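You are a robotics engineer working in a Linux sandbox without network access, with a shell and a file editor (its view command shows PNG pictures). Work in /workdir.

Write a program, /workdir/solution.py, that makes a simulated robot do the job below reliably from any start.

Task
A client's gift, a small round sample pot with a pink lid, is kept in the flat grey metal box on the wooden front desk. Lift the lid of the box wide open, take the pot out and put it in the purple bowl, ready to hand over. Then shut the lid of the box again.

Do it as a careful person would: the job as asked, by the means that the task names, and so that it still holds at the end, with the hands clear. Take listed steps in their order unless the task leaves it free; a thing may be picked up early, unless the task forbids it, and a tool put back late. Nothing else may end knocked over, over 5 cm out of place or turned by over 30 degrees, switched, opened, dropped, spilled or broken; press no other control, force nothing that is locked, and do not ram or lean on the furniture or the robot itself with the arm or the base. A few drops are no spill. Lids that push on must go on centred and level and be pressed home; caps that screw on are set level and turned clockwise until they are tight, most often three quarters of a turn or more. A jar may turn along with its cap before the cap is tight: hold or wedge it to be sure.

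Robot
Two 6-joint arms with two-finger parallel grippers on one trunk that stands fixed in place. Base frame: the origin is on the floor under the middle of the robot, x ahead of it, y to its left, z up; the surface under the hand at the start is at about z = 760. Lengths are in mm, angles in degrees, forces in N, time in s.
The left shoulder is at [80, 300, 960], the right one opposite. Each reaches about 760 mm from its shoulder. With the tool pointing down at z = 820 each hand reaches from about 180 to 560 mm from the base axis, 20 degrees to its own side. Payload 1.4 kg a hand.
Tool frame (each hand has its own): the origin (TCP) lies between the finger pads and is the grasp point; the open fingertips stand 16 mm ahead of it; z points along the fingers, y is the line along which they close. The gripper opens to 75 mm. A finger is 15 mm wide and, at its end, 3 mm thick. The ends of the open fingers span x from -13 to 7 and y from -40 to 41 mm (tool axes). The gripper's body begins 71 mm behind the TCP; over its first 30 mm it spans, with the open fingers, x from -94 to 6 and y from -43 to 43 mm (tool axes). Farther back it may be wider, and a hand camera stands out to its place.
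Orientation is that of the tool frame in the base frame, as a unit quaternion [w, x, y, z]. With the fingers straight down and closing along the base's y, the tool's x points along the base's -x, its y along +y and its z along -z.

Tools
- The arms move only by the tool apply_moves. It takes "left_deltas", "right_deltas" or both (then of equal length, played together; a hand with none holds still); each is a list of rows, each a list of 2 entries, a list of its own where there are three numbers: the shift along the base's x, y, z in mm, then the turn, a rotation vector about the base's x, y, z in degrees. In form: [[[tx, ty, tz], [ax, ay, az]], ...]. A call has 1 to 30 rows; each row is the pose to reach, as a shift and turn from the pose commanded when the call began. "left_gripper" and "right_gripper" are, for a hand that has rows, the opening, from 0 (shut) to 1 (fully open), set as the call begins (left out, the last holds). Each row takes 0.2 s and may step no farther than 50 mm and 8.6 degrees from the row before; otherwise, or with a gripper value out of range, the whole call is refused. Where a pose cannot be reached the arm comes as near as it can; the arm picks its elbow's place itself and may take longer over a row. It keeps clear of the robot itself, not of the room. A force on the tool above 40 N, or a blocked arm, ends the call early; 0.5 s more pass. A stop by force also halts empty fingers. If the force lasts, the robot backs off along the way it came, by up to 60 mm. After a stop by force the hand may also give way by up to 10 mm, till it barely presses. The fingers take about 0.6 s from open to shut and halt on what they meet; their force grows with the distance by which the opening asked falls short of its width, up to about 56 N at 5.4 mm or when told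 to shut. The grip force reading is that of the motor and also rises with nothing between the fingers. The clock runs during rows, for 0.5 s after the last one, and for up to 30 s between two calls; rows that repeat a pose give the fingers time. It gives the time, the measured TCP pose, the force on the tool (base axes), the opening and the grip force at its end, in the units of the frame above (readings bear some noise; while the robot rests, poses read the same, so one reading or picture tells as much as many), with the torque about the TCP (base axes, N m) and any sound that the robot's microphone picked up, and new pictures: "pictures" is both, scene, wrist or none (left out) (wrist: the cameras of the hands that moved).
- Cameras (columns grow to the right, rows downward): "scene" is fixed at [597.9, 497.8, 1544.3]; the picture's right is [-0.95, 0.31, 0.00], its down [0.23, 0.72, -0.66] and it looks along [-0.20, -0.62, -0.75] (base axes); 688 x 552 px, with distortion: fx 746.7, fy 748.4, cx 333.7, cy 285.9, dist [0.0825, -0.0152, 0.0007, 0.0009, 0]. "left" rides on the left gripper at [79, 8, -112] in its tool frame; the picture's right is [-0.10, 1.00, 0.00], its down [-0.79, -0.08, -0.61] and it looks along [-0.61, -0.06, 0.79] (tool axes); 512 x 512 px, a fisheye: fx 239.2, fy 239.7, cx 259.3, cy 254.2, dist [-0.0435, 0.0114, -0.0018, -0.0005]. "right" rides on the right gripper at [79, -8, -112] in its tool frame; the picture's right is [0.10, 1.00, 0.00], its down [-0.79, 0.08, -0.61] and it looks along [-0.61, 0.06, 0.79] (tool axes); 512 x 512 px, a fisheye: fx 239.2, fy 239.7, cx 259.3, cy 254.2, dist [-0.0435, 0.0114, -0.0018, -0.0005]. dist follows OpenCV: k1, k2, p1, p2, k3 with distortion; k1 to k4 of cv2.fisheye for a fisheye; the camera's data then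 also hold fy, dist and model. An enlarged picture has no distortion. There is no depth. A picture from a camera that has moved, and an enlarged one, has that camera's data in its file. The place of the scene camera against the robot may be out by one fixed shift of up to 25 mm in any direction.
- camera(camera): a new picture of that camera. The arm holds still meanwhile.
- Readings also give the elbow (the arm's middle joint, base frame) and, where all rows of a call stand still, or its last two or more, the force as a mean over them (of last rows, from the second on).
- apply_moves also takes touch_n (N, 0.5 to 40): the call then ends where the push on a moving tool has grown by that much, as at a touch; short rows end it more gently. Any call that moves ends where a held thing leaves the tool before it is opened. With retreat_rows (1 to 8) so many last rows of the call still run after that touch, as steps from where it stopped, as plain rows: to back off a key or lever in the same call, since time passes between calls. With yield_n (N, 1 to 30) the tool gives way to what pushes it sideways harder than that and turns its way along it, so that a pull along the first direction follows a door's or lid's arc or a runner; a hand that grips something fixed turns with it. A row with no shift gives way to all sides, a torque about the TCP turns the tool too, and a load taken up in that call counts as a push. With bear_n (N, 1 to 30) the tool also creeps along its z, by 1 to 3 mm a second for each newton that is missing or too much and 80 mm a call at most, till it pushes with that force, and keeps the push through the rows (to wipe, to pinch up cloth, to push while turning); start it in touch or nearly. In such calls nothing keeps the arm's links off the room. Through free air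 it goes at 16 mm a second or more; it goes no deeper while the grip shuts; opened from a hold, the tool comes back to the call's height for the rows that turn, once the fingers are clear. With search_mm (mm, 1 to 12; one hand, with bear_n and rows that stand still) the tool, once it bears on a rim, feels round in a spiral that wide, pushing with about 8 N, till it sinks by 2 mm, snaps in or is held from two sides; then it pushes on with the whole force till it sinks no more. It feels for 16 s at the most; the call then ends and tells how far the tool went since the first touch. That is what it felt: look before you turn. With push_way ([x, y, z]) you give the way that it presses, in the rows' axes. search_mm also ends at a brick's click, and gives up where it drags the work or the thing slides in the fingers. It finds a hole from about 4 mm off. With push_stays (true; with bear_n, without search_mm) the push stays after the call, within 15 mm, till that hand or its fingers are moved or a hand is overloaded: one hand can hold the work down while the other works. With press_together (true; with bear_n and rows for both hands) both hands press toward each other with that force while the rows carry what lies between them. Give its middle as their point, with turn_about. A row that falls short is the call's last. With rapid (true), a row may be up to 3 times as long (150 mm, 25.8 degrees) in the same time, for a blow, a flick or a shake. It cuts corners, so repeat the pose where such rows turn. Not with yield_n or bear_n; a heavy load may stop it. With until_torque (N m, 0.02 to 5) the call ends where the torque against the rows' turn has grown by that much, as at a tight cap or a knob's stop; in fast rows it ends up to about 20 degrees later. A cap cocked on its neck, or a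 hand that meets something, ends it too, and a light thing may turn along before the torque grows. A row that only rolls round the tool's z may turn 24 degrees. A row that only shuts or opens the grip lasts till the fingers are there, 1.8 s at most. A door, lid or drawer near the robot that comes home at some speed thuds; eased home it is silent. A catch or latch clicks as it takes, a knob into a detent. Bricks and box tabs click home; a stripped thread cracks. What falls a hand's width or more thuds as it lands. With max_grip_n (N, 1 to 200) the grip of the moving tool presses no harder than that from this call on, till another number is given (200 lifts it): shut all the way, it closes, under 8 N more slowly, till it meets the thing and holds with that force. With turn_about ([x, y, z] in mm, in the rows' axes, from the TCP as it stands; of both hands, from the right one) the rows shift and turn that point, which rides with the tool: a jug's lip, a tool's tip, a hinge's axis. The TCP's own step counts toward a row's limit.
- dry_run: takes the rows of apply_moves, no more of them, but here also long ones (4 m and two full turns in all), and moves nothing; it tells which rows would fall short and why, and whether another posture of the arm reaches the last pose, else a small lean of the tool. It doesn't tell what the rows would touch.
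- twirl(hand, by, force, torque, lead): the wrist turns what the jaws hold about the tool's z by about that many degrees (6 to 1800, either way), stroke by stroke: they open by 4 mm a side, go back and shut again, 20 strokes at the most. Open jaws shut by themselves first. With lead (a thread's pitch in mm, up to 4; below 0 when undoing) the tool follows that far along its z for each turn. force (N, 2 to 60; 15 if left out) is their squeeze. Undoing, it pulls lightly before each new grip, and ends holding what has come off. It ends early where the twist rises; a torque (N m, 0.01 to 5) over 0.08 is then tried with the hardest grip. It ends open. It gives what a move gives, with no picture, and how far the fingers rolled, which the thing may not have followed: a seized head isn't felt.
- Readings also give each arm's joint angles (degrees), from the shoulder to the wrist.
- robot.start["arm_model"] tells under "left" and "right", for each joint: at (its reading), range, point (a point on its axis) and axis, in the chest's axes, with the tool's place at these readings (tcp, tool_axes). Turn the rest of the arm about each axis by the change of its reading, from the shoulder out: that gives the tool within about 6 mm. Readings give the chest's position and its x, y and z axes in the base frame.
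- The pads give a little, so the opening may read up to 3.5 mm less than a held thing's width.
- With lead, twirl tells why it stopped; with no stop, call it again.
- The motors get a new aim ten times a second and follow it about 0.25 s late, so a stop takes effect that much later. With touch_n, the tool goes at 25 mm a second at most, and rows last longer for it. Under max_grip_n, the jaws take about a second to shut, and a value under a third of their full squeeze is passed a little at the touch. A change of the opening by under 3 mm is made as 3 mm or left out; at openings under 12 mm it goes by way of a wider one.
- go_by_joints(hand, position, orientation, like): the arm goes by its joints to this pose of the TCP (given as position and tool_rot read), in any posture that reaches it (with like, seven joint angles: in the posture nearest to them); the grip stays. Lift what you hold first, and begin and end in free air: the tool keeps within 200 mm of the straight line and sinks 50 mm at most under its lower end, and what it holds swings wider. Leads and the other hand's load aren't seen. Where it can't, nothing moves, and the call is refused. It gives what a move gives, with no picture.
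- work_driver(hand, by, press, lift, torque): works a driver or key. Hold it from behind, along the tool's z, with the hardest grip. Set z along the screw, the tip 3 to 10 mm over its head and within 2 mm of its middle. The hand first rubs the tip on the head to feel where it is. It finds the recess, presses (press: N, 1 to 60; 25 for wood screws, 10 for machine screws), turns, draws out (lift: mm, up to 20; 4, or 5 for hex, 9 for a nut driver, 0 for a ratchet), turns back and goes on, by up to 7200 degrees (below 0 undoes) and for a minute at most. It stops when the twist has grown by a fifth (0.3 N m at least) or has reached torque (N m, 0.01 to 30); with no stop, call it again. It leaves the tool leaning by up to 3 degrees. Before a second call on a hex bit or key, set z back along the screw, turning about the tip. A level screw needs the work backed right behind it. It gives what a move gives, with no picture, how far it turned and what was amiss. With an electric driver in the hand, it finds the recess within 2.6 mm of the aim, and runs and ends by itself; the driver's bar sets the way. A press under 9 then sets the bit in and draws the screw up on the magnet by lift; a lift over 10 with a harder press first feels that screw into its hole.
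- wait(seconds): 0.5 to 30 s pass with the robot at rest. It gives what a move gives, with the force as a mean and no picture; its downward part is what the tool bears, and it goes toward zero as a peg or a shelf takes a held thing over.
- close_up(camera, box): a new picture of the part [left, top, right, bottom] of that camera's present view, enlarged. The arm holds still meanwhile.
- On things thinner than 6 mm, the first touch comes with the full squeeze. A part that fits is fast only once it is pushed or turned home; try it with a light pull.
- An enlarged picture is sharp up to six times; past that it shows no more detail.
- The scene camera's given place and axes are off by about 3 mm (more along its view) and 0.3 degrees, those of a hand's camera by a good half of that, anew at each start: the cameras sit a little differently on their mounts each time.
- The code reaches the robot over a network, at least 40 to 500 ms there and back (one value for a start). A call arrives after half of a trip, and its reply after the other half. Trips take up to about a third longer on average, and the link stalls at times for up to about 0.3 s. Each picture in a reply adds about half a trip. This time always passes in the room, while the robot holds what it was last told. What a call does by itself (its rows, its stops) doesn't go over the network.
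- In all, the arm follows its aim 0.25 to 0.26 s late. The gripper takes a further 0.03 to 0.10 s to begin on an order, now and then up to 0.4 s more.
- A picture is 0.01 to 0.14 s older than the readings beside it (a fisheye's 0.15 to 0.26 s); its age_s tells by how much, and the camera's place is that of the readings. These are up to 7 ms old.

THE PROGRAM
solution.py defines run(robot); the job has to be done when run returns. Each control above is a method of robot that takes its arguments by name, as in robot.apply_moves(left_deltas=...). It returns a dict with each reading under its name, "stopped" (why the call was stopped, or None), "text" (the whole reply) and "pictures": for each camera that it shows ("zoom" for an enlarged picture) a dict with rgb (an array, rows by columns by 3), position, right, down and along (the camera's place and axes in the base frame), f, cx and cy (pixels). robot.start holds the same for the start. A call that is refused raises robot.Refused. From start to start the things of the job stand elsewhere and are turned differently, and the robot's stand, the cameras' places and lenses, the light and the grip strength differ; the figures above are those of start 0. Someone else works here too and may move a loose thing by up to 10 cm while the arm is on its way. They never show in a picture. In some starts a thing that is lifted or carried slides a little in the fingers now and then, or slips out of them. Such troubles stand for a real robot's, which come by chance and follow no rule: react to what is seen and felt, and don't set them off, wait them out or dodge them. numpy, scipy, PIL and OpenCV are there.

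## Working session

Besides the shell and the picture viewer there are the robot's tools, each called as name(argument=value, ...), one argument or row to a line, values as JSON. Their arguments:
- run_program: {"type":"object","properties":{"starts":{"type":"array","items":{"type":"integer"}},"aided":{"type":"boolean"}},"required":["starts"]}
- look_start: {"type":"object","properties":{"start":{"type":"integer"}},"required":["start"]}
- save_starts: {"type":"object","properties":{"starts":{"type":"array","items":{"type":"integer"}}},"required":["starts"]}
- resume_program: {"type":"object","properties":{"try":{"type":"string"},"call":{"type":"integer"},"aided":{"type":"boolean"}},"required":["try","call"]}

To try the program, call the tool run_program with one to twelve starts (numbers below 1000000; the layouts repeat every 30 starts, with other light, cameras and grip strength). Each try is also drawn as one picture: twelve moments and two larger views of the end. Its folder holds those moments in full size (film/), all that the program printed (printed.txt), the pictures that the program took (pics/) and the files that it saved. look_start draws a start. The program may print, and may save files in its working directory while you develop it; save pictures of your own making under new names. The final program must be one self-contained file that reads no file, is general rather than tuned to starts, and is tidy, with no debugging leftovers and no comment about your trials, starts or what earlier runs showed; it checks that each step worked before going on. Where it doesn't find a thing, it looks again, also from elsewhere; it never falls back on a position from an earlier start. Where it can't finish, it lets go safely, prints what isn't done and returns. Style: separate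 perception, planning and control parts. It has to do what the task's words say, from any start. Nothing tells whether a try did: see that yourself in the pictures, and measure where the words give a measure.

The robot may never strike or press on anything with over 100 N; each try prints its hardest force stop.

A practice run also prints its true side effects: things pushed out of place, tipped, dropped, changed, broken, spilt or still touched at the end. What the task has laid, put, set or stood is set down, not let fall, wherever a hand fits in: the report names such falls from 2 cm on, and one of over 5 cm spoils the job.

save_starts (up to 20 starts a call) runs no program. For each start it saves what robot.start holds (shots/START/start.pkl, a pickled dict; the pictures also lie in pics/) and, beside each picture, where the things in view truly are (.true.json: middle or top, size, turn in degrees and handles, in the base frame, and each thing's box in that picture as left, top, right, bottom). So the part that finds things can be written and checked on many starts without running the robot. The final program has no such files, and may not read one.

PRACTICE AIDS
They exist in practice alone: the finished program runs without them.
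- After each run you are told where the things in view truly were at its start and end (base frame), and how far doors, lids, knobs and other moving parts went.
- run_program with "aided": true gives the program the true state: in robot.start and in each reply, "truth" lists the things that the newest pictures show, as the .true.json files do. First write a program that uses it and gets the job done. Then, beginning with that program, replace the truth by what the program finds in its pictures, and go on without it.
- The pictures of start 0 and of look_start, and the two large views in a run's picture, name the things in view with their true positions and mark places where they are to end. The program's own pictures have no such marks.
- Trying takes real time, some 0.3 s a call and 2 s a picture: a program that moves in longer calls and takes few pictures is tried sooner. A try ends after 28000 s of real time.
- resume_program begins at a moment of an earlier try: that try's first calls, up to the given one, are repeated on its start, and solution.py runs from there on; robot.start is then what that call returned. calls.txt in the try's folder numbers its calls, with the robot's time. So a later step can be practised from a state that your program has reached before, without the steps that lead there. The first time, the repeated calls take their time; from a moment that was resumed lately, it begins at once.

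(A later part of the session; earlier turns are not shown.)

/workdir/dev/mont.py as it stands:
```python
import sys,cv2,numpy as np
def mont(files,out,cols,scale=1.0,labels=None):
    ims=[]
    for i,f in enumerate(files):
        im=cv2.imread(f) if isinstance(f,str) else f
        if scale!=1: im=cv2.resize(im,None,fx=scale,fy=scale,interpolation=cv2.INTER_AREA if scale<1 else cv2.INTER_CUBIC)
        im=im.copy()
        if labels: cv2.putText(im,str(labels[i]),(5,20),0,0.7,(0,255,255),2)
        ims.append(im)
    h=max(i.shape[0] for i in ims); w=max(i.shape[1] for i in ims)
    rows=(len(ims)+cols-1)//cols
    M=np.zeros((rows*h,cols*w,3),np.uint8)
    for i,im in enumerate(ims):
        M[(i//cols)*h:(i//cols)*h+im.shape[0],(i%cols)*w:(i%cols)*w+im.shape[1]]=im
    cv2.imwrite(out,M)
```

run_program(
  starts=[0,3],
  aided=true,
)

```text
start 0: the program ran to its end; ended at 56 s after 50 calls; force stops 0; side effects: cash box lid is still touched; picture: runs/016_start0/film.png
truly, at the start (base frame, mm): cash box lid middle [578.0, 121.0, 836.0], turned to -0.0 degrees (shut 0.0, open 105.0); mask bowl middle [464.0, -100.0, 788.0], turned -77.0 degrees; gift card middle [470.0, -310.0, 760.0], turned -100.0 degrees; body tape measure middle [466.0, 350.0, 768.0], turned -180.0 degrees; tube of hand cream middle [570.0, 350.0, 825.0], turned -100.0 degrees; cash box middle [580.0, 121.0, 786.0], turned -90.0 degrees; receipt printer feed button middle [699.0, -325.0, 891.0], slid to -0.0 (shut 0.0, open 2.0); dust cloth middle [512.0, 548.0, 763.0], its own corners [[422.0, 660.0, 763.0], [399.0, 464.0, 764.0], [596.0, 440.0, 764.0], [619.0, 636.0, 764.0]], 100% lying open; card reader middle [584.0, 88.0, 804.0], turned 180.0 degrees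; front desk right top drawer middle [540.0, -450.0, 621.0], slid to 0.0 (shut 0.0, open 343.0); front desk left top drawer middle [540.0, 490.0, 621.0], slid to 0.0 (shut 0.0, open 343.0); receipt printer middle [770.0, -280.0, 824.0], turned -90.0 degrees; aroma diffuser power switch middle [675.0, -546.0, 786.0], turned to -7.0 degrees (shut -7.0, open 7.0); receipt printer paper lid middle [795.0, -280.0, 879.0], turned to -0.0 degrees (shut 0.0, open 95.0); aroma diffuser lid middle [753.0, -520.0, 879.0], turned to -0.0 degrees (shut 0.0, open 100.0); aroma diffuser middle [746.0, -520.0, 815.0], turned -90.0 degrees
truly, at the end (base frame, mm): cash box lid middle [584.0, 121.0, 854.0], turned to 11.9 degrees (shut 0.0, open 105.0); sample pot of cream middle [561.0, 144.0, 805.0], turned -174.0 degrees; mask bowl middle [532.0, -92.0, 788.0], turned -78.0 degrees; card reader middle [584.0, 89.0, 800.0], turned 179.0 degrees; card reader enter key middle [569.0, 163.0, 794.0], slid to -0.0 (shut 0.0, open 2.0); cash box middle [580.0, 121.0, 786.0], turned -90.0 degrees; card reader cancel key middle [602.0, 162.0, 798.0], slid to -0.0 (shut 0.0, open 2.0); lid of the jar of sugar scrub middle [594.0, 207.0, 813.0], turned -172.0 degrees; jar of sugar scrub middle [594.0, 206.0, 790.0], turned -172.0 degrees; body tape measure middle [466.0, 350.0, 768.0], turned -180.0 degrees; tube of hand cream middle [570.0, 350.0, 825.0], turned -100.0 degrees; gift card middle [470.0, -310.0, 760.0], turned -100.0 degrees; receipt printer feed button middle [699.0, -325.0, 891.0], slid to -0.0 (shut 0.0, open 2.0); receipt printer paper lid middle [795.0, -280.0, 879.0], turned to -0.0 degrees (shut 0.0, open 95.0); receipt printer middle [770.0, -280.0, 824.0], turned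 -90.0 degrees; tube of hand cream middle [783.0, -55.0, 1225.0], turned -94.0 degrees
truly, parts that move: cash box lid turns from 0 (shut) to 105 (open) degrees: -0 at the start, -0 to 11.9 on the way, 11.9 at the end; receipt printer feed button slides from 0 (shut) to 2 (open) mm: -0 at the start, -0 to -0 on the way, -0 at the end; front desk right top drawer slides from 0 (shut) to 343 (open) mm: 0 at the start, 0 to 0 on the way, 0 at the end; front desk left top drawer slides from 0 (shut) to 343 (open) mm: 0 at the start, 0 to 0 on the way, 0 at the end; aroma diffuser power switch turns from -7 (shut) to 7 (open) degrees: -7 at the start, -7 to -7 on the way, -7 at the end; receipt printer paper lid turns from 0 (shut) to 95 (open) degrees: -0 at the start, -0 to -0 on the way, -0 at the end; aroma diffuser lid turns from 0 (shut) to 100 (open) degrees: -0 at the start, -0 to -0 on the way, -0 at the end; card reader enter key slides from 0 (shut) to 2 (open) mm: -0 at the start, -0 to -0 on the way, -0 at the end
   locate: tool err [-0.9 -4.6 -1.  -0.4 -4.1  3.8] q 0.88
   locate: tool err [-1.3  0.2  0.3  0.1  0.5 -0. ] q 0.84
   hold [[-126.  -126.2 -126.4 -126.5 -126.9 -127.2 -127.7 -128.1]
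 [  58.6   57.9   57.4   56.7   55.6   54.2   53.4   52. ]] [ 2.8 -4.5 19.2]
   locate: tool err [-7.1 -3.9 12.5 -0.9 -2.1  0.8] q 0.83
   locate: tool err [-0.6 -0.9 -0.3  0.2 -0.2 -0.2] q 0.82
   tool in box [ 0.7  0.9  1.   0.1 -0.4  0.3] 9.6 [666.0, 121.0, 814.0]
   4 LID 0.1 [666.0, 121.0, 814.0] [493.0, 121.0, 821.0] gap 9.6 F [ 1.2 -1.1 -6.1] []
   6 LID 0.1 [666.0, 121.0, 814.0] [493.0, 121.0, 821.0] gap 9.6 F [ 1.1 -0.6 -6.4] []
   8 LID 0.2 [666.0, 121.0, 814.0] [493.0, 121.0, 821.0] gap 9.6 F [ 0.7 -1.2 -7.7] []
   10 LID 0.4 [666.0, 121.0, 814.0] [493.0, 121.0, 822.0] gap 9.4 F [ 0.3  0.  -9.3] []
   12 LID 11.7 [666.0, 121.0, 814.0] [498.0, 121.0, 855.0] gap 7.6 F [-4.5 -0.8 -3.8] []
   unreachable 6.419459746628974 [11.7 70.5  9.2 88.  48.7 22.2]

start 3: the program ran to its end; ended at 58 s after 53 calls; force stops 0; side effects: cash box lid is still touched; picture: runs/016_start3/film.png
truly, at the start (base frame, mm): cash box lid middle [528.0, 121.0, 836.0], turned to -0.0 degrees (shut 0.0, open 105.0); mask bowl middle [471.0, -179.0, 788.0], turned -21.0 degrees; gift card middle [420.0, -310.0, 760.0], turned -100.0 degrees; body tape measure middle [416.0, 350.0, 768.0], turned -180.0 degrees; tube of hand cream middle [520.0, 350.0, 825.0], turned -100.0 degrees; receipt printer feed button middle [649.0, -325.0, 891.0], slid to -0.0 (shut 0.0, open 2.0); cash box middle [530.0, 121.0, 786.0], turned -90.0 degrees; card reader middle [534.0, 88.0, 804.0], turned 180.0 degrees; dust cloth middle [462.0, 548.0, 763.0], its own corners [[372.0, 660.0, 763.0], [349.0, 464.0, 764.0], [546.0, 440.0, 764.0], [569.0, 636.0, 764.0]], 100% lying open; front desk right top drawer middle [490.0, -450.0, 621.0], slid to 0.0 (shut 0.0, open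 343.0); receipt printer middle [720.0, -280.0, 824.0], turned -90.0 degrees; front desk left top drawer middle [490.0, 490.0, 621.0], slid to 0.0 (shut 0.0, open 343.0); aroma diffuser power switch middle [625.0, -546.0, 786.0], turned to -7.0 degrees (shut -7.0, open 7.0); receipt printer paper lid middle [745.0, -280.0, 879.0], turned to -0.0 degrees (shut 0.0, open 95.0); aroma diffuser lid middle [703.0, -520.0, 879.0], turned to -0.0 degrees (shut 0.0, open 100.0); aroma diffuser middle [696.0, -520.0, 815.0], turned -90.0 degrees
truly, at the end (base frame, mm): cash box lid middle [535.0, 122.0, 855.0], turned to 12.4 degrees (shut 0.0, open 105.0); sample pot of cream middle [512.0, 144.0, 805.0], turned -173.0 degrees; mask bowl middle [471.0, -179.0, 788.0], turned -21.0 degrees; card reader middle [534.0, 90.0, 800.0], turned 179.0 degrees; card reader enter key middle [519.0, 164.0, 794.0], slid to -0.0 (shut 0.0, open 2.0); cash box middle [530.0, 122.0, 786.0], turned -90.0 degrees; card reader cancel key middle [552.0, 163.0, 798.0], slid to -0.0 (shut 0.0, open 2.0); lid of the jar of sugar scrub middle [545.0, 207.0, 813.0], turned -172.0 degrees; jar of sugar scrub middle [545.0, 207.0, 790.0], turned -172.0 degrees; body tape measure middle [416.0, 350.0, 768.0], turned -180.0 degrees; tube of hand cream middle [520.0, 350.0, 825.0], turned -100.0 degrees; gift card middle [420.0, -310.0, 760.0], turned -100.0 degrees; receipt printer feed button middle [649.0, -325.0, 891.0], slid to -0.0 (shut 0.0, open 2.0); receipt printer middle [720.0, -280.0, 824.0], turned -90.0 degrees; receipt printer paper lid middle [745.0, -280.0, 879.0], turned to -0.0 degrees (shut 0.0, open 95.0); tube of hand cream middle [733.0, -55.0, 1225.0], turned -94.0 degrees
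truly, parts that move: cash box lid turns from 0 (shut) to 105 (open) degrees: -0 at the start, -0 to 12.4 on the way, 12.4 at the end; receipt printer feed button slides from 0 (shut) to 2 (open) mm: -0 at the start, -0 to -0 on the way, -0 at the end; front desk right top drawer slides from 0 (shut) to 343 (open) mm: 0 at the start, 0 to 0 on the way, 0 at the end; front desk left top drawer slides from 0 (shut) to 343 (open) mm: 0 at the start, 0 to 0 on the way, 0 at the end; aroma diffuser power switch turns from -7 (shut) to 7 (open) degrees: -7 at the start, -7 to -7 on the way, -7 at the end; receipt printer paper lid turns from 0 (shut) to 95 (open) degrees: -0 at the start, -0 to -0 on the way, -0 at the end; aroma diffuser lid turns from 0 (shut) to 100 (open) degrees: -0 at the start, -0 to -0 on the way, -0 at the end; card reader enter key slides from 0 (shut) to 2 (open) mm: -0 at the start, -0 to -0 on the way, -0 at the end
   locate: tool err [  0.8 -10.1   7.3   2.2  -2.3   0.7] q 0.83
   locate: tool err [-2.4 -2.  -0.8  0.   0.7 -0.1] q 0.81
   hold [[-127.4 -127.4 -127.4 -127.6 -127.8 -128.1 -128.2 -128.5]
 [  63.2   57.8   57.3   57.    56.4   55.3   54.8   53.4]] [-3.4 -9.2 20.6]
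   locate: tool err [-12.7  -9.1  14.2   0.6  -2.8  -0.7] q 0.89
   locate: tool err [ 0.8  1.4 -0.6  0.2  0.   0. ] q 0.86
   tool in box [-1.8  0.   0.7  0.2 -0.3  0.3] 9.4 [616.0, 122.0, 814.0]
   4 LID 0.1 [616.0, 122.0, 814.0] [443.0, 122.0, 821.0] gap 9.6 F [-1.2  0.2 -1.8] []
   6 LID 0.1 [616.0, 122.0, 814.0] [443.0, 122.0, 821.0] gap 9.6 F [-0.5 -0.3 -5.2] []
   8 LID 0.2 [616.0, 122.0, 814.0] [443.0, 122.0, 821.0] gap 9.6 F [ 0.3  0.2 -6. ] []
   10 LID 0.2 [616.0, 122.0, 814.0] [443.0, 122.0, 821.0] gap 9.6 F [ 0.5  0.3 -8.9] []
   12 LID 0.5 [616.0, 122.0, 814.0] [443.0, 122.0, 822.0] gap 9.4 F [  0.9  -0.1 -11.5] []
   14 LID 12.3 [616.0, 122.0, 814.0] [449.0, 122.0, 857.0] gap 7.5 F [-3.8  0.8 -4.4] []
```

```bash
cd /workdir && ls . src dev runs && cat src/00_head.py src/10_geometry.py src/15_kinematics.py src/20_view.py
```

```text
.:
__pycache__
dev
pics
runs
shots
solution.py
src
start0

dev:
a.png
ba.npy
ba.py
e1.py
e10.py
e11.py
e12.py
e13.py
e2.py
e3.py
e4.py
e5.py
e6.py
e7.py
e8.py
e9.py
env.py
err.pkl
fit_err.py
grid.py
kin.py
lib0.py
lib1.py
m1.png
m2.png
mk.sh
mont.py
ov.py
prof.py
reach.py
search2.py
search3.py
show.py
stiff.py
tab.py
tr.py

runs:
002_start0
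003_start0
004_start0
005_start0
006_start1
006_start10
006_start14
006_start2
006_start8
007_start0
008_start0
009_start0
010_start0
010_start1
010_start2
011_start0
012_start1
013_start0
013_start2
013_start3
013_start4
013_start5
013_start6
014_start8
015_start0
016_start0
016_start3

src:
00_head.py
10_geometry.py
15_kinematics.py
20_view.py
30_box.py
"""Open the cash box, put the sample pot from it into the purple bowl, and shut the box.

Lengths are in mm, angles in degrees, forces in N.
"""
import cv2
import numpy as np
from scipy.optimize import least_squares
from scipy.spatial import ConvexHull
from scipy.spatial.transform import Rotation

# The gripper in the tool frame. A finger is given as cross-sections: z, x from, x to, thickness.
FINGER_SECTIONS = ((16, -6, 6, 3), (-14, -32, 7, 8), (-32, -49, 7, 14), (-53, -94, 8, 24), (-66, -94, 8, 26))
FINGER_PARTS = [np.array([[x, y, z] for z, near, far, thick in pair for x in (near, far) for y in (0, thick)], float)
                for pair in zip(FINGER_SECTIONS, FINGER_SECTIONS[1:])]
GRIPPER_BODY = np.array([[x, y, z] for x in (-94, 8) for y in (-48, 48) for z in (-64, -100)], float)


# ----------------------------------------------------------------------------
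# Geometry
# ----------------------------------------------------------------------------

def unit(v):
    v = np.asarray(v, float)
    return v / np.maximum(np.linalg.norm(v, axis=-1, keepdims=True), 1e-12)


def turn(rotvec):
    """Rotation matrix of a rotation vector in degrees."""
    return Rotation.from_rotvec(rotvec, degrees=True).as_matrix()


def rotvec_of(R):
    return Rotation.from_matrix(R).as_rotvec(degrees=True)


class Pose:
    """A rigid placement; `a * b` chains two, `a(points)` maps points."""

    def __init__(self, p=(0, 0, 0), R=None):
        self.p = np.array(p, float)
        self.R = np.eye(3) if R is None else np.array(R, float)

    def __call__(self, points):
        return np.asarray(points, float) @ self.R.T + self.p

    def __mul__(self, other):
        return Pose(self(other.p), self.R @ other.R)

    def inverse(self):
        return Pose(-self.R.T @ self.p, self.R.T)

    def shifted(self, shift):
        return Pose(self.p + shift, self.R)

    def moved(self, step):
        """Shifted by step[:3] and turned about its own origin by step[3:]."""
        return Pose(self.p + step[:3], turn(step[3:]) @ self.R)

    def step_to(self, other):
        return np.r_[other.p - self.p, rotvec_of(other.R @ self.R.T)]


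def tool_axes(pitch, yaw=0.0, roll=0.0):
    """Fingers down, then swung forward by pitch, headed by yaw and rolled about themselves."""
    return turn([0, 0, yaw]) @ turn([0, -pitch, 0]) @ np.diag([-1.0, 1.0, -1.0]) @ turn([0, 0, roll])


def tool_pose(point, axes, tool_point=(0, 0, 0)):
    """The pose of the tool that puts `tool_point` (tool frame) at `point`."""
    return Pose(np.asarray(point, float) - axes @ np.asarray(tool_point, float), axes)


def circle(centre, u, v, radius, count):
    a = np.linspace(0, 2 * np.pi, count, endpoint=False)[:, None]
    return np.asarray(centre, float) + radius * (np.cos(a) * np.asarray(u) + np.sin(a) * np.asarray(v))


def resample(line, spacing):
    """Evenly spaced points and tangents along a polyline."""
    line = np.asarray(line, float)
    reach = np.r_[0, np.cumsum(np.linalg.norm(np.diff(line, axis=0), axis=1))]
    count = max(1, int(round(reach[-1] / spacing)))
    at = (np.arange(count) + 0.5) * reach[-1] / count
    piece = np.clip(np.searchsorted(reach, at) - 1, 0, len(line) - 2)
    tangents = unit(line[piece + 1] - line[piece])
    return line[piece] + tangents * (at - reach[piece])[:, None], tangents


class Chain:
    """The kinematics of one arm; joints are its six moving ones, in degrees."""

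    def __init__(self, start, hand):
        model = start["arm_model"][hand]
        chest = Pose(start["chest position"], np.array(start["chest axes"], float).T)
        self.used = [i for i, axis in enumerate(model["axis"]) if np.linalg.norm(axis) > 0.5]
        self.home = np.array(model["at"], float)[self.used]
        self.low, self.high = np.array(model["range"], float)[self.used].T
        self.points = chest(np.array(model["point"], float)[self.used])
        self.axes = unit(np.array(model["axis"], float)[self.used] @ chest.R.T)
        tool_axes = Rotation.from_matrix(np.array(model["tool_axes"], float).T).as_matrix()
        self.tool = chest * Pose(model["tcp"], tool_axes)

    def place(self, joints):
        """The tool's pose and its Jacobian (mm and degrees for each degree of a joint)."""
        carried, points, axes = Pose(), [], []
        turns = turn(self.axes * (joints - self.home)[:, None])
        for point, axis, R in zip(self.points, self.axes, turns):
            points.append(carried(point))
            axes.append(carried.R @ axis)
            carried = carried * Pose(point - R @ point, R)
        tool = carried * self.tool
        return tool, np.vstack([np.radians(np.cross(axes, tool.p - np.array(points))).T, np.transpose(axes)])

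    def pose(self, joints):
        return self.place(joints)[0]

    def solve(self, pose, joints):
        """Joints near the given ones that come closest to the pose, and the miss in mm."""
        weights = np.array([1, 1, 1, 3, 3, 3.0])
        joints = np.array(joints, float)
        for _ in range(40):
            tool, jacobian = self.place(joints)
            miss, slopes = weights * tool.step_to(pose), weights[:, None] * jacobian
            pull = slopes.T @ miss
            slopes = slopes * ~(((joints <= self.low) & (pull < 0)) | ((joints >= self.high) & (pull > 0)))
            step = np.linalg.solve(slopes.T @ slopes + 0.02 * np.eye(6), slopes.T @ miss)
            joints = np.clip(joints + step * min(1.0, 15.0 / max(np.abs(step).max(), 1e-9)), self.low, self.high)
            if np.abs(step).max() < 0.005:
                break
        return joints, float(np.linalg.norm(miss))


# ----------------------------------------------------------------------------
# Perception: pictures
# ----------------------------------------------------------------------------

def sample(image, uv):
    """Bilinear look-up of an image at an array of pixel positions."""
    flat = np.asarray(uv, np.float32).reshape(-1, 2)
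    width = 1024
    padded = np.zeros((-(-len(flat) // width) * width, 2), np.float32)
    padded[:len(flat)] = flat
    values = cv2.remap(image, padded.reshape(-1, width, 2), None, cv2.INTER_LINEAR,
                       borderMode=cv2.BORDER_REPLICATE)
    return values.reshape((-1,) + image.shape[2:])[:len(flat)].reshape(np.shape(uv)[:-1] + image.shape[2:])


class View:
    """One picture of a hand camera, with its lens and its place on the tool."""

    def __init__(self, picture, tool, gap):
        self.rgb = np.asarray(picture["rgb"])
        self.focal = np.array([picture["f"], picture.get("fy", picture["f"])], float)
        self.centre = np.array([picture["cx"], picture["cy"]], float)
        self.fisheye = np.array(picture["dist"], float) if picture.get("model") == "fisheye" else None
        axes = np.array([picture["right"], picture["down"], picture["along"]], float).T
        self.mount = tool.inverse() * Pose(picture["position"], Rotation.from_matrix(axes).as_matrix())
        self.gap = gap
        log = np.log(cv2.GaussianBlur(self.rgb.astype(np.float32), (0, 0), 0.6) + 6.0)
        self.light = log.mean(axis=2)
        self.red = cv2.GaussianBlur(log[..., 0] - log[..., 1], (0, 0), 0.6)
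        self.yellow = cv2.GaussianBlur(log[..., 1] - log[..., 2], (0, 0), 0.6)
        self.colour = cv2.merge([self.light, 2.0 * self.red, 1.5 * self.yellow])
        self.free = self._free_mask()
        self._blurred = {}

    def blurred(self, scale):
        if scale not in self._blurred:
            self._blurred[scale] = cv2.GaussianBlur(self.colour, (0, 0), 0.6 * scale)
        return self._blurred[scale]

    def _bend(self, angle):
        k, s = self.fisheye, angle * angle
        return angle * (1 + s * (k[0] + s * (k[1] + s * (k[2] + s * k[3]))))

    def project(self, points):
        """Pixels of points given in the camera's frame."""
        points = np.asarray(points, float)
        if self.fisheye is None:
            return points[..., :2] / np.maximum(points[..., 2:], 1e-3) * self.focal + self.centre
        off = np.maximum(np.linalg.norm(points[..., :2], axis=-1, keepdims=True), 1e-9)
        angle = np.minimum(np.arctan2(off, points[..., 2:]), 1.5)
        return points[..., :2] / off * self._bend(angle) * self.focal + self.centre

    def rays(self, uv):
        """Unit rays, in the camera's frame, through pixels."""
        flat = (np.asarray(uv, float) - self.centre) / self.focal
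        if self.fisheye is None:
            return unit(np.concatenate([flat, np.ones_like(flat[..., :1])], axis=-1))
        table = np.linspace(0, 1.6, 400)
        angle = np.interp(np.linalg.norm(flat, axis=-1, keepdims=True), self._bend(table), table)
        return np.concatenate([unit(flat) * np.sin(angle), np.cos(angle)], axis=-1)

    def on_level(self, camera, uv, height):
        """Where the rays through pixels meet a level plane; NaN where they run off."""
        rays = self.rays(uv) @ camera.R.T
        falls = np.where(rays[..., 2:] < -0.1, rays[..., 2:], np.nan)
        return camera.p + rays * (height - camera.p[2]) / falls

    def solid_mask(self, corners):
        """Pixels covered by the convex hull of points given in the camera's frame."""
        share = np.linspace(0, 1, 8)[:, None, None, None]
        dense = (corners[:, None] * share + corners[None] * (1 - share)).reshape(-1, 3)
        mask = np.zeros(self.light.shape, np.uint8)
        cv2.fillConvexPoly(mask, cv2.convexHull(np.round(self.project(dense)).astype(np.int32)), 1)
        return mask > 0

    def _free_mask(self):
        """Pixels that show the room rather than the gripper or the rim of the lens."""
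        height, width = self.light.shape
        free = np.zeros((height, width), np.uint8)
        free[3:-3, 3:-3] = 1
        if self.fisheye is not None:
            rows, columns = np.mgrid[:height, :width]
            free[np.hypot(columns - self.centre[0], rows - self.centre[1]) > 0.48 * width] = 0
        to_camera = self.mount.inverse()
        for side in (-1, 1):
            for part in FINGER_PARTS:
                free[self.solid_mask(to_camera((part + [0, self.gap / 2, 0]) * [1, side, 1]))] = 0
        free[self.solid_mask(to_camera(GRIPPER_BODY))] = 0
        return cv2.erode(free, np.ones((5, 5), np.uint8)).astype(np.float32)

    def shows(self, uv):
        return sample(self.free, uv) > 0.5
```

```bash
cd /workdir && cat src/30_box.py dev/lib1.py dev/e13.py dev/mk.sh dev/env.py
```

```text
# ----------------------------------------------------------------------------
# Perception: the box
# ----------------------------------------------------------------------------
# Box frame: origin on the desk under the middle, x from the lock toward the hinge, z up.

BOX_DEPTH, BOX_WIDTH, BOX_CORNER = 83.0, 125.0, 7.0      # half sizes at the seam; corner radius
SEAM_Z = 53.5
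HINGE = np.array([84.5, 0.0, 54.0])
LOCK, LOCK_RADIUS = np.array([-86.5, 0.0, 33.0]), 10.5
BODY_RINGS = ((0.5, 5.6), (SEAM_Z, 0.0))                   # height, inset
LID_RINGS = ((SEAM_Z, 0.0), (70.3, 1.8), (76.4, 2.2), (80.0, 7.0), (82.0, 13.0))
HANDLE = np.array([[0, -54, 83.5], [0, -46, 88.5], [0, 46, 88.5], [0, 54, 83.5]], float)
STEP, DARK_LINE, OUTLINE = range(3)                        # how an edge shows


def ring(height, inset):
    """A closed, rounded rectangle round the box, anticlockwise from above."""
    points = []
    for quarter, (sx, sy) in enumerate(((1, 1), (-1, 1), (-1, -1), (1, -1))):
        a = (quarter + np.linspace(0, 1, 4)) * np.pi / 2
        points.append(np.c_[sx * (BOX_DEPTH - inset - BOX_CORNER) + BOX_CORNER * np.cos(a),
                            sy * (BOX_WIDTH - inset - BOX_CORNER) + BOX_CORNER * np.sin(a),
                            np.full(4, height)])
    points = np.vstack(points)
    return np.vstack([points, points[:1]])


def lid_pose(angle):
    """Takes points of the shut lid to where they are when it is open by `angle`."""
    R = turn([0, angle, 0])
    return Pose(HINGE - R @ HINGE, R)


def outline(corners, eye, spacing):
    """Points and tangents along the outline of a convex solid as seen from `eye`."""
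    along = unit(unit(corners - eye).mean(axis=0))
    across = unit(np.cross(along, [0.1, 1.0, 0.2]))
    seen = (corners - eye) @ np.array([across, np.cross(along, across), along]).T
    order = ConvexHull(seen[:, :2] / np.maximum(seen[:, 2:], 1.0)).vertices
    return resample(corners[np.r_[order, order[0]]], spacing)


def hidden_by(corners, eye, points):
    """Which points lie behind the convex solid with these corners."""
    planes = ConvexHull(corners).equations
    start = planes[:, :3] @ eye + planes[:, 3] + 1.0
    rate = (points - eye) @ planes[:, :3].T
    crossing = -start / np.where(np.abs(rate) < 1e-9, 1e-9, rate)
    enter = np.where(rate < 0, crossing, 0).max(axis=1)
    leave = np.where(rate >= 0, crossing, 1).min(axis=1)
    return enter < np.minimum(leave, 0.98)


class Edges:
    """The edges of the box that show from one place: points, tangents and kinds."""

    def __init__(self, eye, angle=None, spacing=5.0):
        self.parts = []
        body = np.vstack([ring(*r) for r in BODY_RINGS])
        lid = np.vstack([ring(*r) for r in LID_RINGS])
        self._add_lock(eye)
        if angle is None:
            self._add(*outline(np.vstack([body, lid]), eye, spacing), OUTLINE)
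            self._add(*self._facing(ring(SEAM_Z, 0.0), eye, spacing / 2), DARK_LINE)
            self._add(*self._facing(ring(*LID_RINGS[2]), eye, spacing), STEP)
            if eye[2] > 100:
                self._add(*resample(HANDLE, spacing), DARK_LINE)
        self.points, self.tangents, self.kinds, self.on_lid = (np.concatenate(x) for x in zip(*self.parts))

    def _add(self, points, tangents, kind, on_lid=False):
        self.parts.append((points, tangents, np.full(len(points), kind), np.full(len(points), on_lid)))

    @staticmethod
    def _facing(line, eye, spacing):
        points, tangents = resample(line, spacing)
        facing = np.sum(np.cross(tangents, [0, 0, 1]) * unit(eye - points), axis=1) > 0.2
        return points[facing], tangents[facing]

    def _add_lock(self, eye):
        if unit(eye - LOCK)[0] < -0.35:
            rim = circle(LOCK, [0, 1, 0], [0, 0, 1], LOCK_RADIUS, 24)
            points, tangents = resample(np.vstack([rim, rim[:1]]), 2.5)
            lower = points[:, 2] < LOCK[2] + 3
            self._add(points[lower], tangents[lower], STEP)
            self._add(*resample([LOCK - [0.5, 0, 3.5], LOCK - [0.5, 0, -3.5]], 1.5), DARK_LINE)


def edge_response(view, uv, normals, kinds, scale):
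    """How strongly the picture shows each kind of edge at uv, from 0 to 1."""
    colour = view.colour if scale <= 1 else view.blurred(scale)
    outer, inner = sample(colour, uv + scale * normals), sample(colour, uv - scale * normals)
    change = outer - inner
    step = np.linalg.norm(change, axis=-1)
    greyer = 0.5 * step + 0.7 * np.maximum(change[..., 1] + change[..., 2], -0.5 * step)
    light = colour[..., 0].copy()
    sides = np.minimum(sample(light, uv + 1.7 * scale * normals), sample(light, uv - 1.7 * scale * normals))
    dark = 2.5 * scale * (sides - sample(light, uv))
    strength = np.maximum(np.where(kinds == DARK_LINE, dark, np.where(kinds == OUTLINE, greyer, step)), 0)
    return strength / (strength + 0.2)


def edge_pixels(view, edges, cameras):
    """Pixels and pixel normals of the edges for each of several camera poses."""
    p, R = np.array([c.p for c in cameras]), np.array([c.R for c in cameras])
    uv = view.project((edges.points - p[:, None]) @ R)
    along = unit(view.project((edges.points + edges.tangents - p[:, None]) @ R) - uv)
    return uv, np.stack([along[..., 1], -along[..., 0]], axis=-1)


def search_camera(view, guess, spread, angle=None):
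    """Random search round a guess of the camera's pose for the best match of the box's edges.

    `spread` holds, in its columns, the steps by which the pose may well be off."""
    random = np.random.default_rng(0)
    edges = Edges(guess.p, angle, spacing=9.0)
    mean, root = np.zeros(spread.shape[1]), np.eye(spread.shape[1])
    for scale, count in ((5, 900), (4, 400), (3, 300), (3, 200), (2, 200), (2, 200), (1.4, 200)):
        tries = mean + random.standard_normal((count, len(mean))) @ root.T
        tries[0] = mean
        uv, normals = edge_pixels(view, edges, [guess.moved(spread @ t) for t in tries])
        response = edge_response(view, uv, normals, edges.kinds, scale)
        score = np.where(view.shows(uv), response, 0.3).mean(axis=1) - 0.002 * (tries ** 2).sum(axis=1)
        best = tries[np.argsort(-score)[:20]]
        weights = unit(np.sqrt(np.linspace(1, 0.05, 20))) ** 2
        mean = weights @ best
        root = np.linalg.cholesky(0.85 * np.cov(best.T) + 0.15 * root @ root.T + 1e-4 * np.eye(len(mean)))
    return guess.moved(spread @ mean)


def refine_camera(view, camera, guess, spread, angle=None):
    """Pulls the edges of the box onto those of the picture; gives the pose and the share that match."""
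    stiffness = np.linalg.inv(spread @ spread.T)
    for reach in (5.0, 4.0, 3.0, 2.0, 2.0):
        edges = Edges(camera.p, angle)
        nudged = [camera] + [camera.moved(0.1 * e) for e in np.eye(6)]
        uv, normals = edge_pixels(view, edges, nudged)
        slopes = np.sum((uv[1:] - uv[0]) * normals[0], axis=-1).T / 0.1
        offsets = np.arange(-reach, reach + 0.01, 0.25)
        probes = uv[0] + offsets[:, None, None] * normals[0]
        response = edge_response(view, probes, normals[0], edges.kinds, 1)
        peak = np.argmax(response * np.exp(-0.3 * (offsets[:, None] / reach) ** 2), axis=0)
        strength, miss = response[peak, np.arange(len(peak))], offsets[peak]
        shown = view.shows(probes).all(axis=0)
        found = shown & (strength > 0.22) & (np.abs(miss) < reach)
        step = np.zeros(6)
        for _ in range(6):
            weights = found * strength / (1 + ((miss - slopes @ step) / (0.3 * reach)) ** 2)
            normal = slopes.T @ (weights[:, None] * slopes) / 2.0 + stiffness
            step = np.linalg.solve(normal, slopes.T @ (weights * miss) / 2.0 + stiffness @ camera.step_to(guess))
        camera = camera.moved(step)
    matched = found & (np.abs(miss - slopes @ step) < 1.2)
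    view.debug = (edges, uv[0], normals[0], miss, found, shown)
    return camera, matched.sum() / max(shown.sum(), 40), np.linalg.inv(normal)


import pickle
np.set_printoptions(precision=1,suppress=True,linewidth=200)
LOG=[]
STIFFNESS = np.array([80, 80, 80, 10, 10, 10.0])
def read_pose(o,h):
    w,x,y,z=o[h+'_tool_rot'];return Pose(o[h+'_position'],Rotation.from_quat([x,y,z,w]).as_matrix())
def truth(o,name):
    for x in o.get('truth',[]):
        if x['name']==name:return x
class Arm:
    def __init__(s,robot,hand):
        s.robot,s.hand=robot,hand;s.chain=Chain(robot.start,hand)
        s.joints=np.array(robot.start[hand+'_joint angles'])[s.chain.used];s.take(robot.start)
        s.command=s.pose;s.aim=s.joints.copy();s.trim=np.zeros(6);s.verbose=True
    def take(s,o):
        s.o=o;s.pose=read_pose(o,s.hand);s.gap=o[s.hand+'_finger_gap'];s.force=np.array(o[s.hand+'_wrist_force'])
        s.joints,_=s.chain.solve(s.pose,np.array(o[s.hand+'_joint angles'])[s.chain.used])
    def give(s,joints,force,at=(0,0,0)):
        tool,J=s.chain.place(joints);F=np.asarray(force,float)
        tau=(J[:3].T@F*180/np.pi+J[3:].T@np.cross(tool.R@np.asarray(at,float),F))/1000
        return np.degrees(tau/STIFFNESS)
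    def send(s,cmds,step=35,astep=7,grip=None,**kw):
        rows=[];last=s.command
        for c in cmds:
            d=last.step_to(c);n=max(1,int(np.ceil(max(np.linalg.norm(d[:3])/step,np.linalg.norm(d[3:])/astep))))
            rows+=[last.moved(d*i/n) for i in range(1,n+1)];last=c
        while rows:
            ch,rows=rows[:30],rows[30:]
            a={s.hand+'_deltas':[s.command.step_to(r).reshape(2,3).tolist() for r in ch]};a.update(kw)
            if rows:a.pop('pictures',None)
            if grip is not None:a[s.hand+'_gripper']=grip
            o=s.robot.apply_moves(**a);s.take(o);s.command=ch[-1]
            o['cmd']=(s.command.p,s.command.R);o['hand']=s.hand;LOG.append(o)
            if o['stopped']:
                print('   STOP',o['stopped']);s.command=s.pose;break
        return o
    def move(s,poses,force=None,at=(0,0,0),**kw):
        cmds=[];q=s.joints
        for p in poses:
            q,miss=s.chain.solve(p,q)
            if miss>2:print('   unreachable',miss,q)
            c=q+s.trim
            if force is not None:c=c+s.give(q,force,at)
            if np.any(c<s.chain.low) or np.any(c>s.chain.high):print('   limit',c)
            cmds.append(s.chain.pose(np.clip(c,s.chain.low,s.chain.high)))
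        s.aim=q;q0=s.joints
        o=s.send(cmds,**kw)
        if s.verbose:print('t',o['clock'],'err',poses[-1].step_to(s.pose),'dq',s.joints-q0,'lag',np.round(s.chain.solve(s.command,s.joints)[0]-s.joints,2)*10,'F',s.force,'gap',s.gap)
        return o
    def settle(s,pose,tol=1.0,tries=8,at=(0,0,16),**kw):
        for i in range(tries):
            if np.linalg.norm(s.pose(at)-pose(at))<tol:break
            q,_=s.chain.solve(pose,s.joints)
            s.trim=s.trim+np.clip(q-s.joints,-2,2)
            s.move([pose],**kw)
    def view(s,pic=None):
        o=s.o
        if s.hand not in o['pictures']:
            o=dict(s.o,**s.robot.camera(camera=s.hand));o['hand']=s.hand;LOG.append(o)
        return View(o['pictures'][s.hand],s.pose,s.gap)
def spread_for(cam,tool,t=6,r=3):
    piv=tool(np.array([-44,0,-200.]));S=np.zeros((6,9));S[:3,:3]=np.eye(3)*t
    for i in range(3):
        S[3+i,3+i]=r;S[:3,3+i]=np.cross(np.eye(3)[i],cam.p-piv)*np.radians(r)
    return S[:,:6]
def locate(arm,box,t=6,r=3):
    arm.take(arm.robot.wait(seconds=0.5))
    v=arm.view();tool=box.inverse()*arm.pose;g=tool*v.mount;S=spread_for(g,tool,t,r)
    c,q,cov=refine_camera(v,search_camera(v,g,S),g,S)
    new=arm.pose*v.mount*c.inverse()
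    print('   locate: tool err',tool.step_to(c*v.mount.inverse()),'q %.2f'%q)
    return new
TAB=np.array([-87.5,0,60.5]);PIN=np.array([0,0,12.5])
def lidinfo(L,tag):
    t=truth(L.o,'cash box lid');lag=L.chain.solve(L.command,L.joints)[0]-L.joints
    if t:print('  ',tag,'LID',t['now'],t['pivot'],t['handles'][0],'gap',L.gap,'F',L.force,[l for l in L.o['text'].split('\n') if 'ound' in l or 'hear' in l])
    return t
def hold(Rr,box):
    R=tool_axes(42,90,90);tip=np.array([0,3,16])
    def at(y,z):return tool_pose([-60,y,z],R,tip)
    Rr.move([Pose([400,-280,980],tool_axes(10,20)),box*at(-165,150)],grip=0)
    Rr.move([box*at(-150,95)]);Rr.settle(box*at(-150,95),2,3)
    box=locate(Rr,box)
    Rr.move([box*at(-137,70)]);Rr.settle(box*at(-137,70),1.5,4)
    box=locate(Rr,box,3,1)
    Rr.move([box*at(-126,65)]);Rr.settle(box*at(-126,65),1,4)
    out=[]
    for D in (0,2,4,6,9,12,16,20):
        Rr.move([box*at(-124.5,58)]*2,force=[0,3+.1*D,-D],at=tip,step=8)
        P=(box.inverse()*Rr.pose)(tip);out.append(P[1:])
        if P[2]<40:break
    print('   hold',np.array(out).T,Rr.force)
    def release():
        Rr.move([Rr.pose],step=10);Rr.move([box*at(-150,95),box*at(-190,190)])
    return release
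def pinch_tab(L,box,y,pitch):
    R=tool_axes(pitch,0,90)
    grasp=tool_pose(TAB+[0,y,0],R,PIN)
    pre=grasp.shifted([-25,0,-8])
    L.move([box*pre.shifted([-10,0,80])],grip=0.7)
    L.move([box*pre]);L.settle(box*pre,2,3)
    box=locate(L,box)
    pre=grasp.shifted([-12,0,0])
    L.move([box*pre]);L.settle(box*pre,1.5,4)
    box=locate(L,box,3,1)
    L.move([box*pre],grip=0.25)
    for dx in (-7,-3,0,1):
        L.move([box*grasp.shifted([dx,0,0])]);L.trim=L.trim+np.clip(L.aim-L.joints,-1,1)*.5
    L.move([box*grasp.shifted([1,0,0])]*3,grip=0,pictures='wrist')
    print('   tool in box',grasp.step_to(box.inverse()*L.pose),L.gap,truth(L.o,'cash box lid')['pivot'])
    return box
def run(robot):
    lid=truth(robot.start,'cash box lid');box=Pose(np.array(lid['pivot'])-HINGE)
    L=Arm(robot,'left');L.verbose=False;Rr=Arm(robot,'right');Rr.verbose=False
    L.move([Pose([380,300,1000],tool_axes(0)),box*tool_pose([-160,60,200],tool_axes(35))])
    release=hold(Rr,box);y=-22
    box=pinch_tab(L,box,y,67)
    held=L.pose;L.trim=L.trim*0
    for f in (4,6,8,10,12,14,16,18,20,22,25):
        o=L.move([held]*2,force=[-0.3*f,0,f],at=PIN,step=8,pictures='wrist')
        t=lidinfo(L,f)
        if t['now']>2.5 or t['handles'][0][2]>830 or L.gap<3:break
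    L.move([L.pose],force=[0,0,3],at=PIN)
    release()
    pickle.dump(LOG,open('log.pkl','wb'))
#!/bin/bash
cd /workdir; cat src/[0-3]*.py dev/lib1.py dev/$1.py > solution.py; python3 -m py_compile solution.py && echo ok
import sys,glob,pickle,time,json;sys.path.insert(0,'/workdir/dev')
exec(''.join(open(f).read() for f in sorted(glob.glob('/workdir/src/[0-3]*.py'))))
np.set_printoptions(precision=1,suppress=True,linewidth=200)
from mont import mont
def rd(o,h='left'):
    q=o[h+'_tool_rot'];return Pose(o[h+'_position'],Rotation.from_quat([*q[1:],q[0]]).as_matrix())
def boxpts(x,y,z):return np.array([[a,b,c] for a in x for b in y for c in z],float)
def cyl(c0,c1,r,n=12):
    d=unit(np.subtract(c1,c0));u=unit(np.cross(d,[.3,.5,.8]));v=np.cross(d,u)
    return np.vstack([circle(c0,u,v,r,n),circle(c1,u,v,r,n)])
def hand_parts(gap,side=1):
    P=[]
    for s in(-1,1):
        for part in FINGER_PARTS:P.append((part+[0,gap/2,0])*[1,s,1])
    P.append(boxpts((-94,8),(-46,46),(-66,-92)))
    P.append(cyl([-44.5,0,-85],[-44.5,0,-165],31))
    P.append(cyl([-15,0,-135],[70,8*side,-120],6))
    P.append(boxpts((70,102),(8*side-13,8*side+13),(-104,-134)))
    P.append(cyl([-44.5,0,-165],[-44.5,0,-215],38))
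    return P
```

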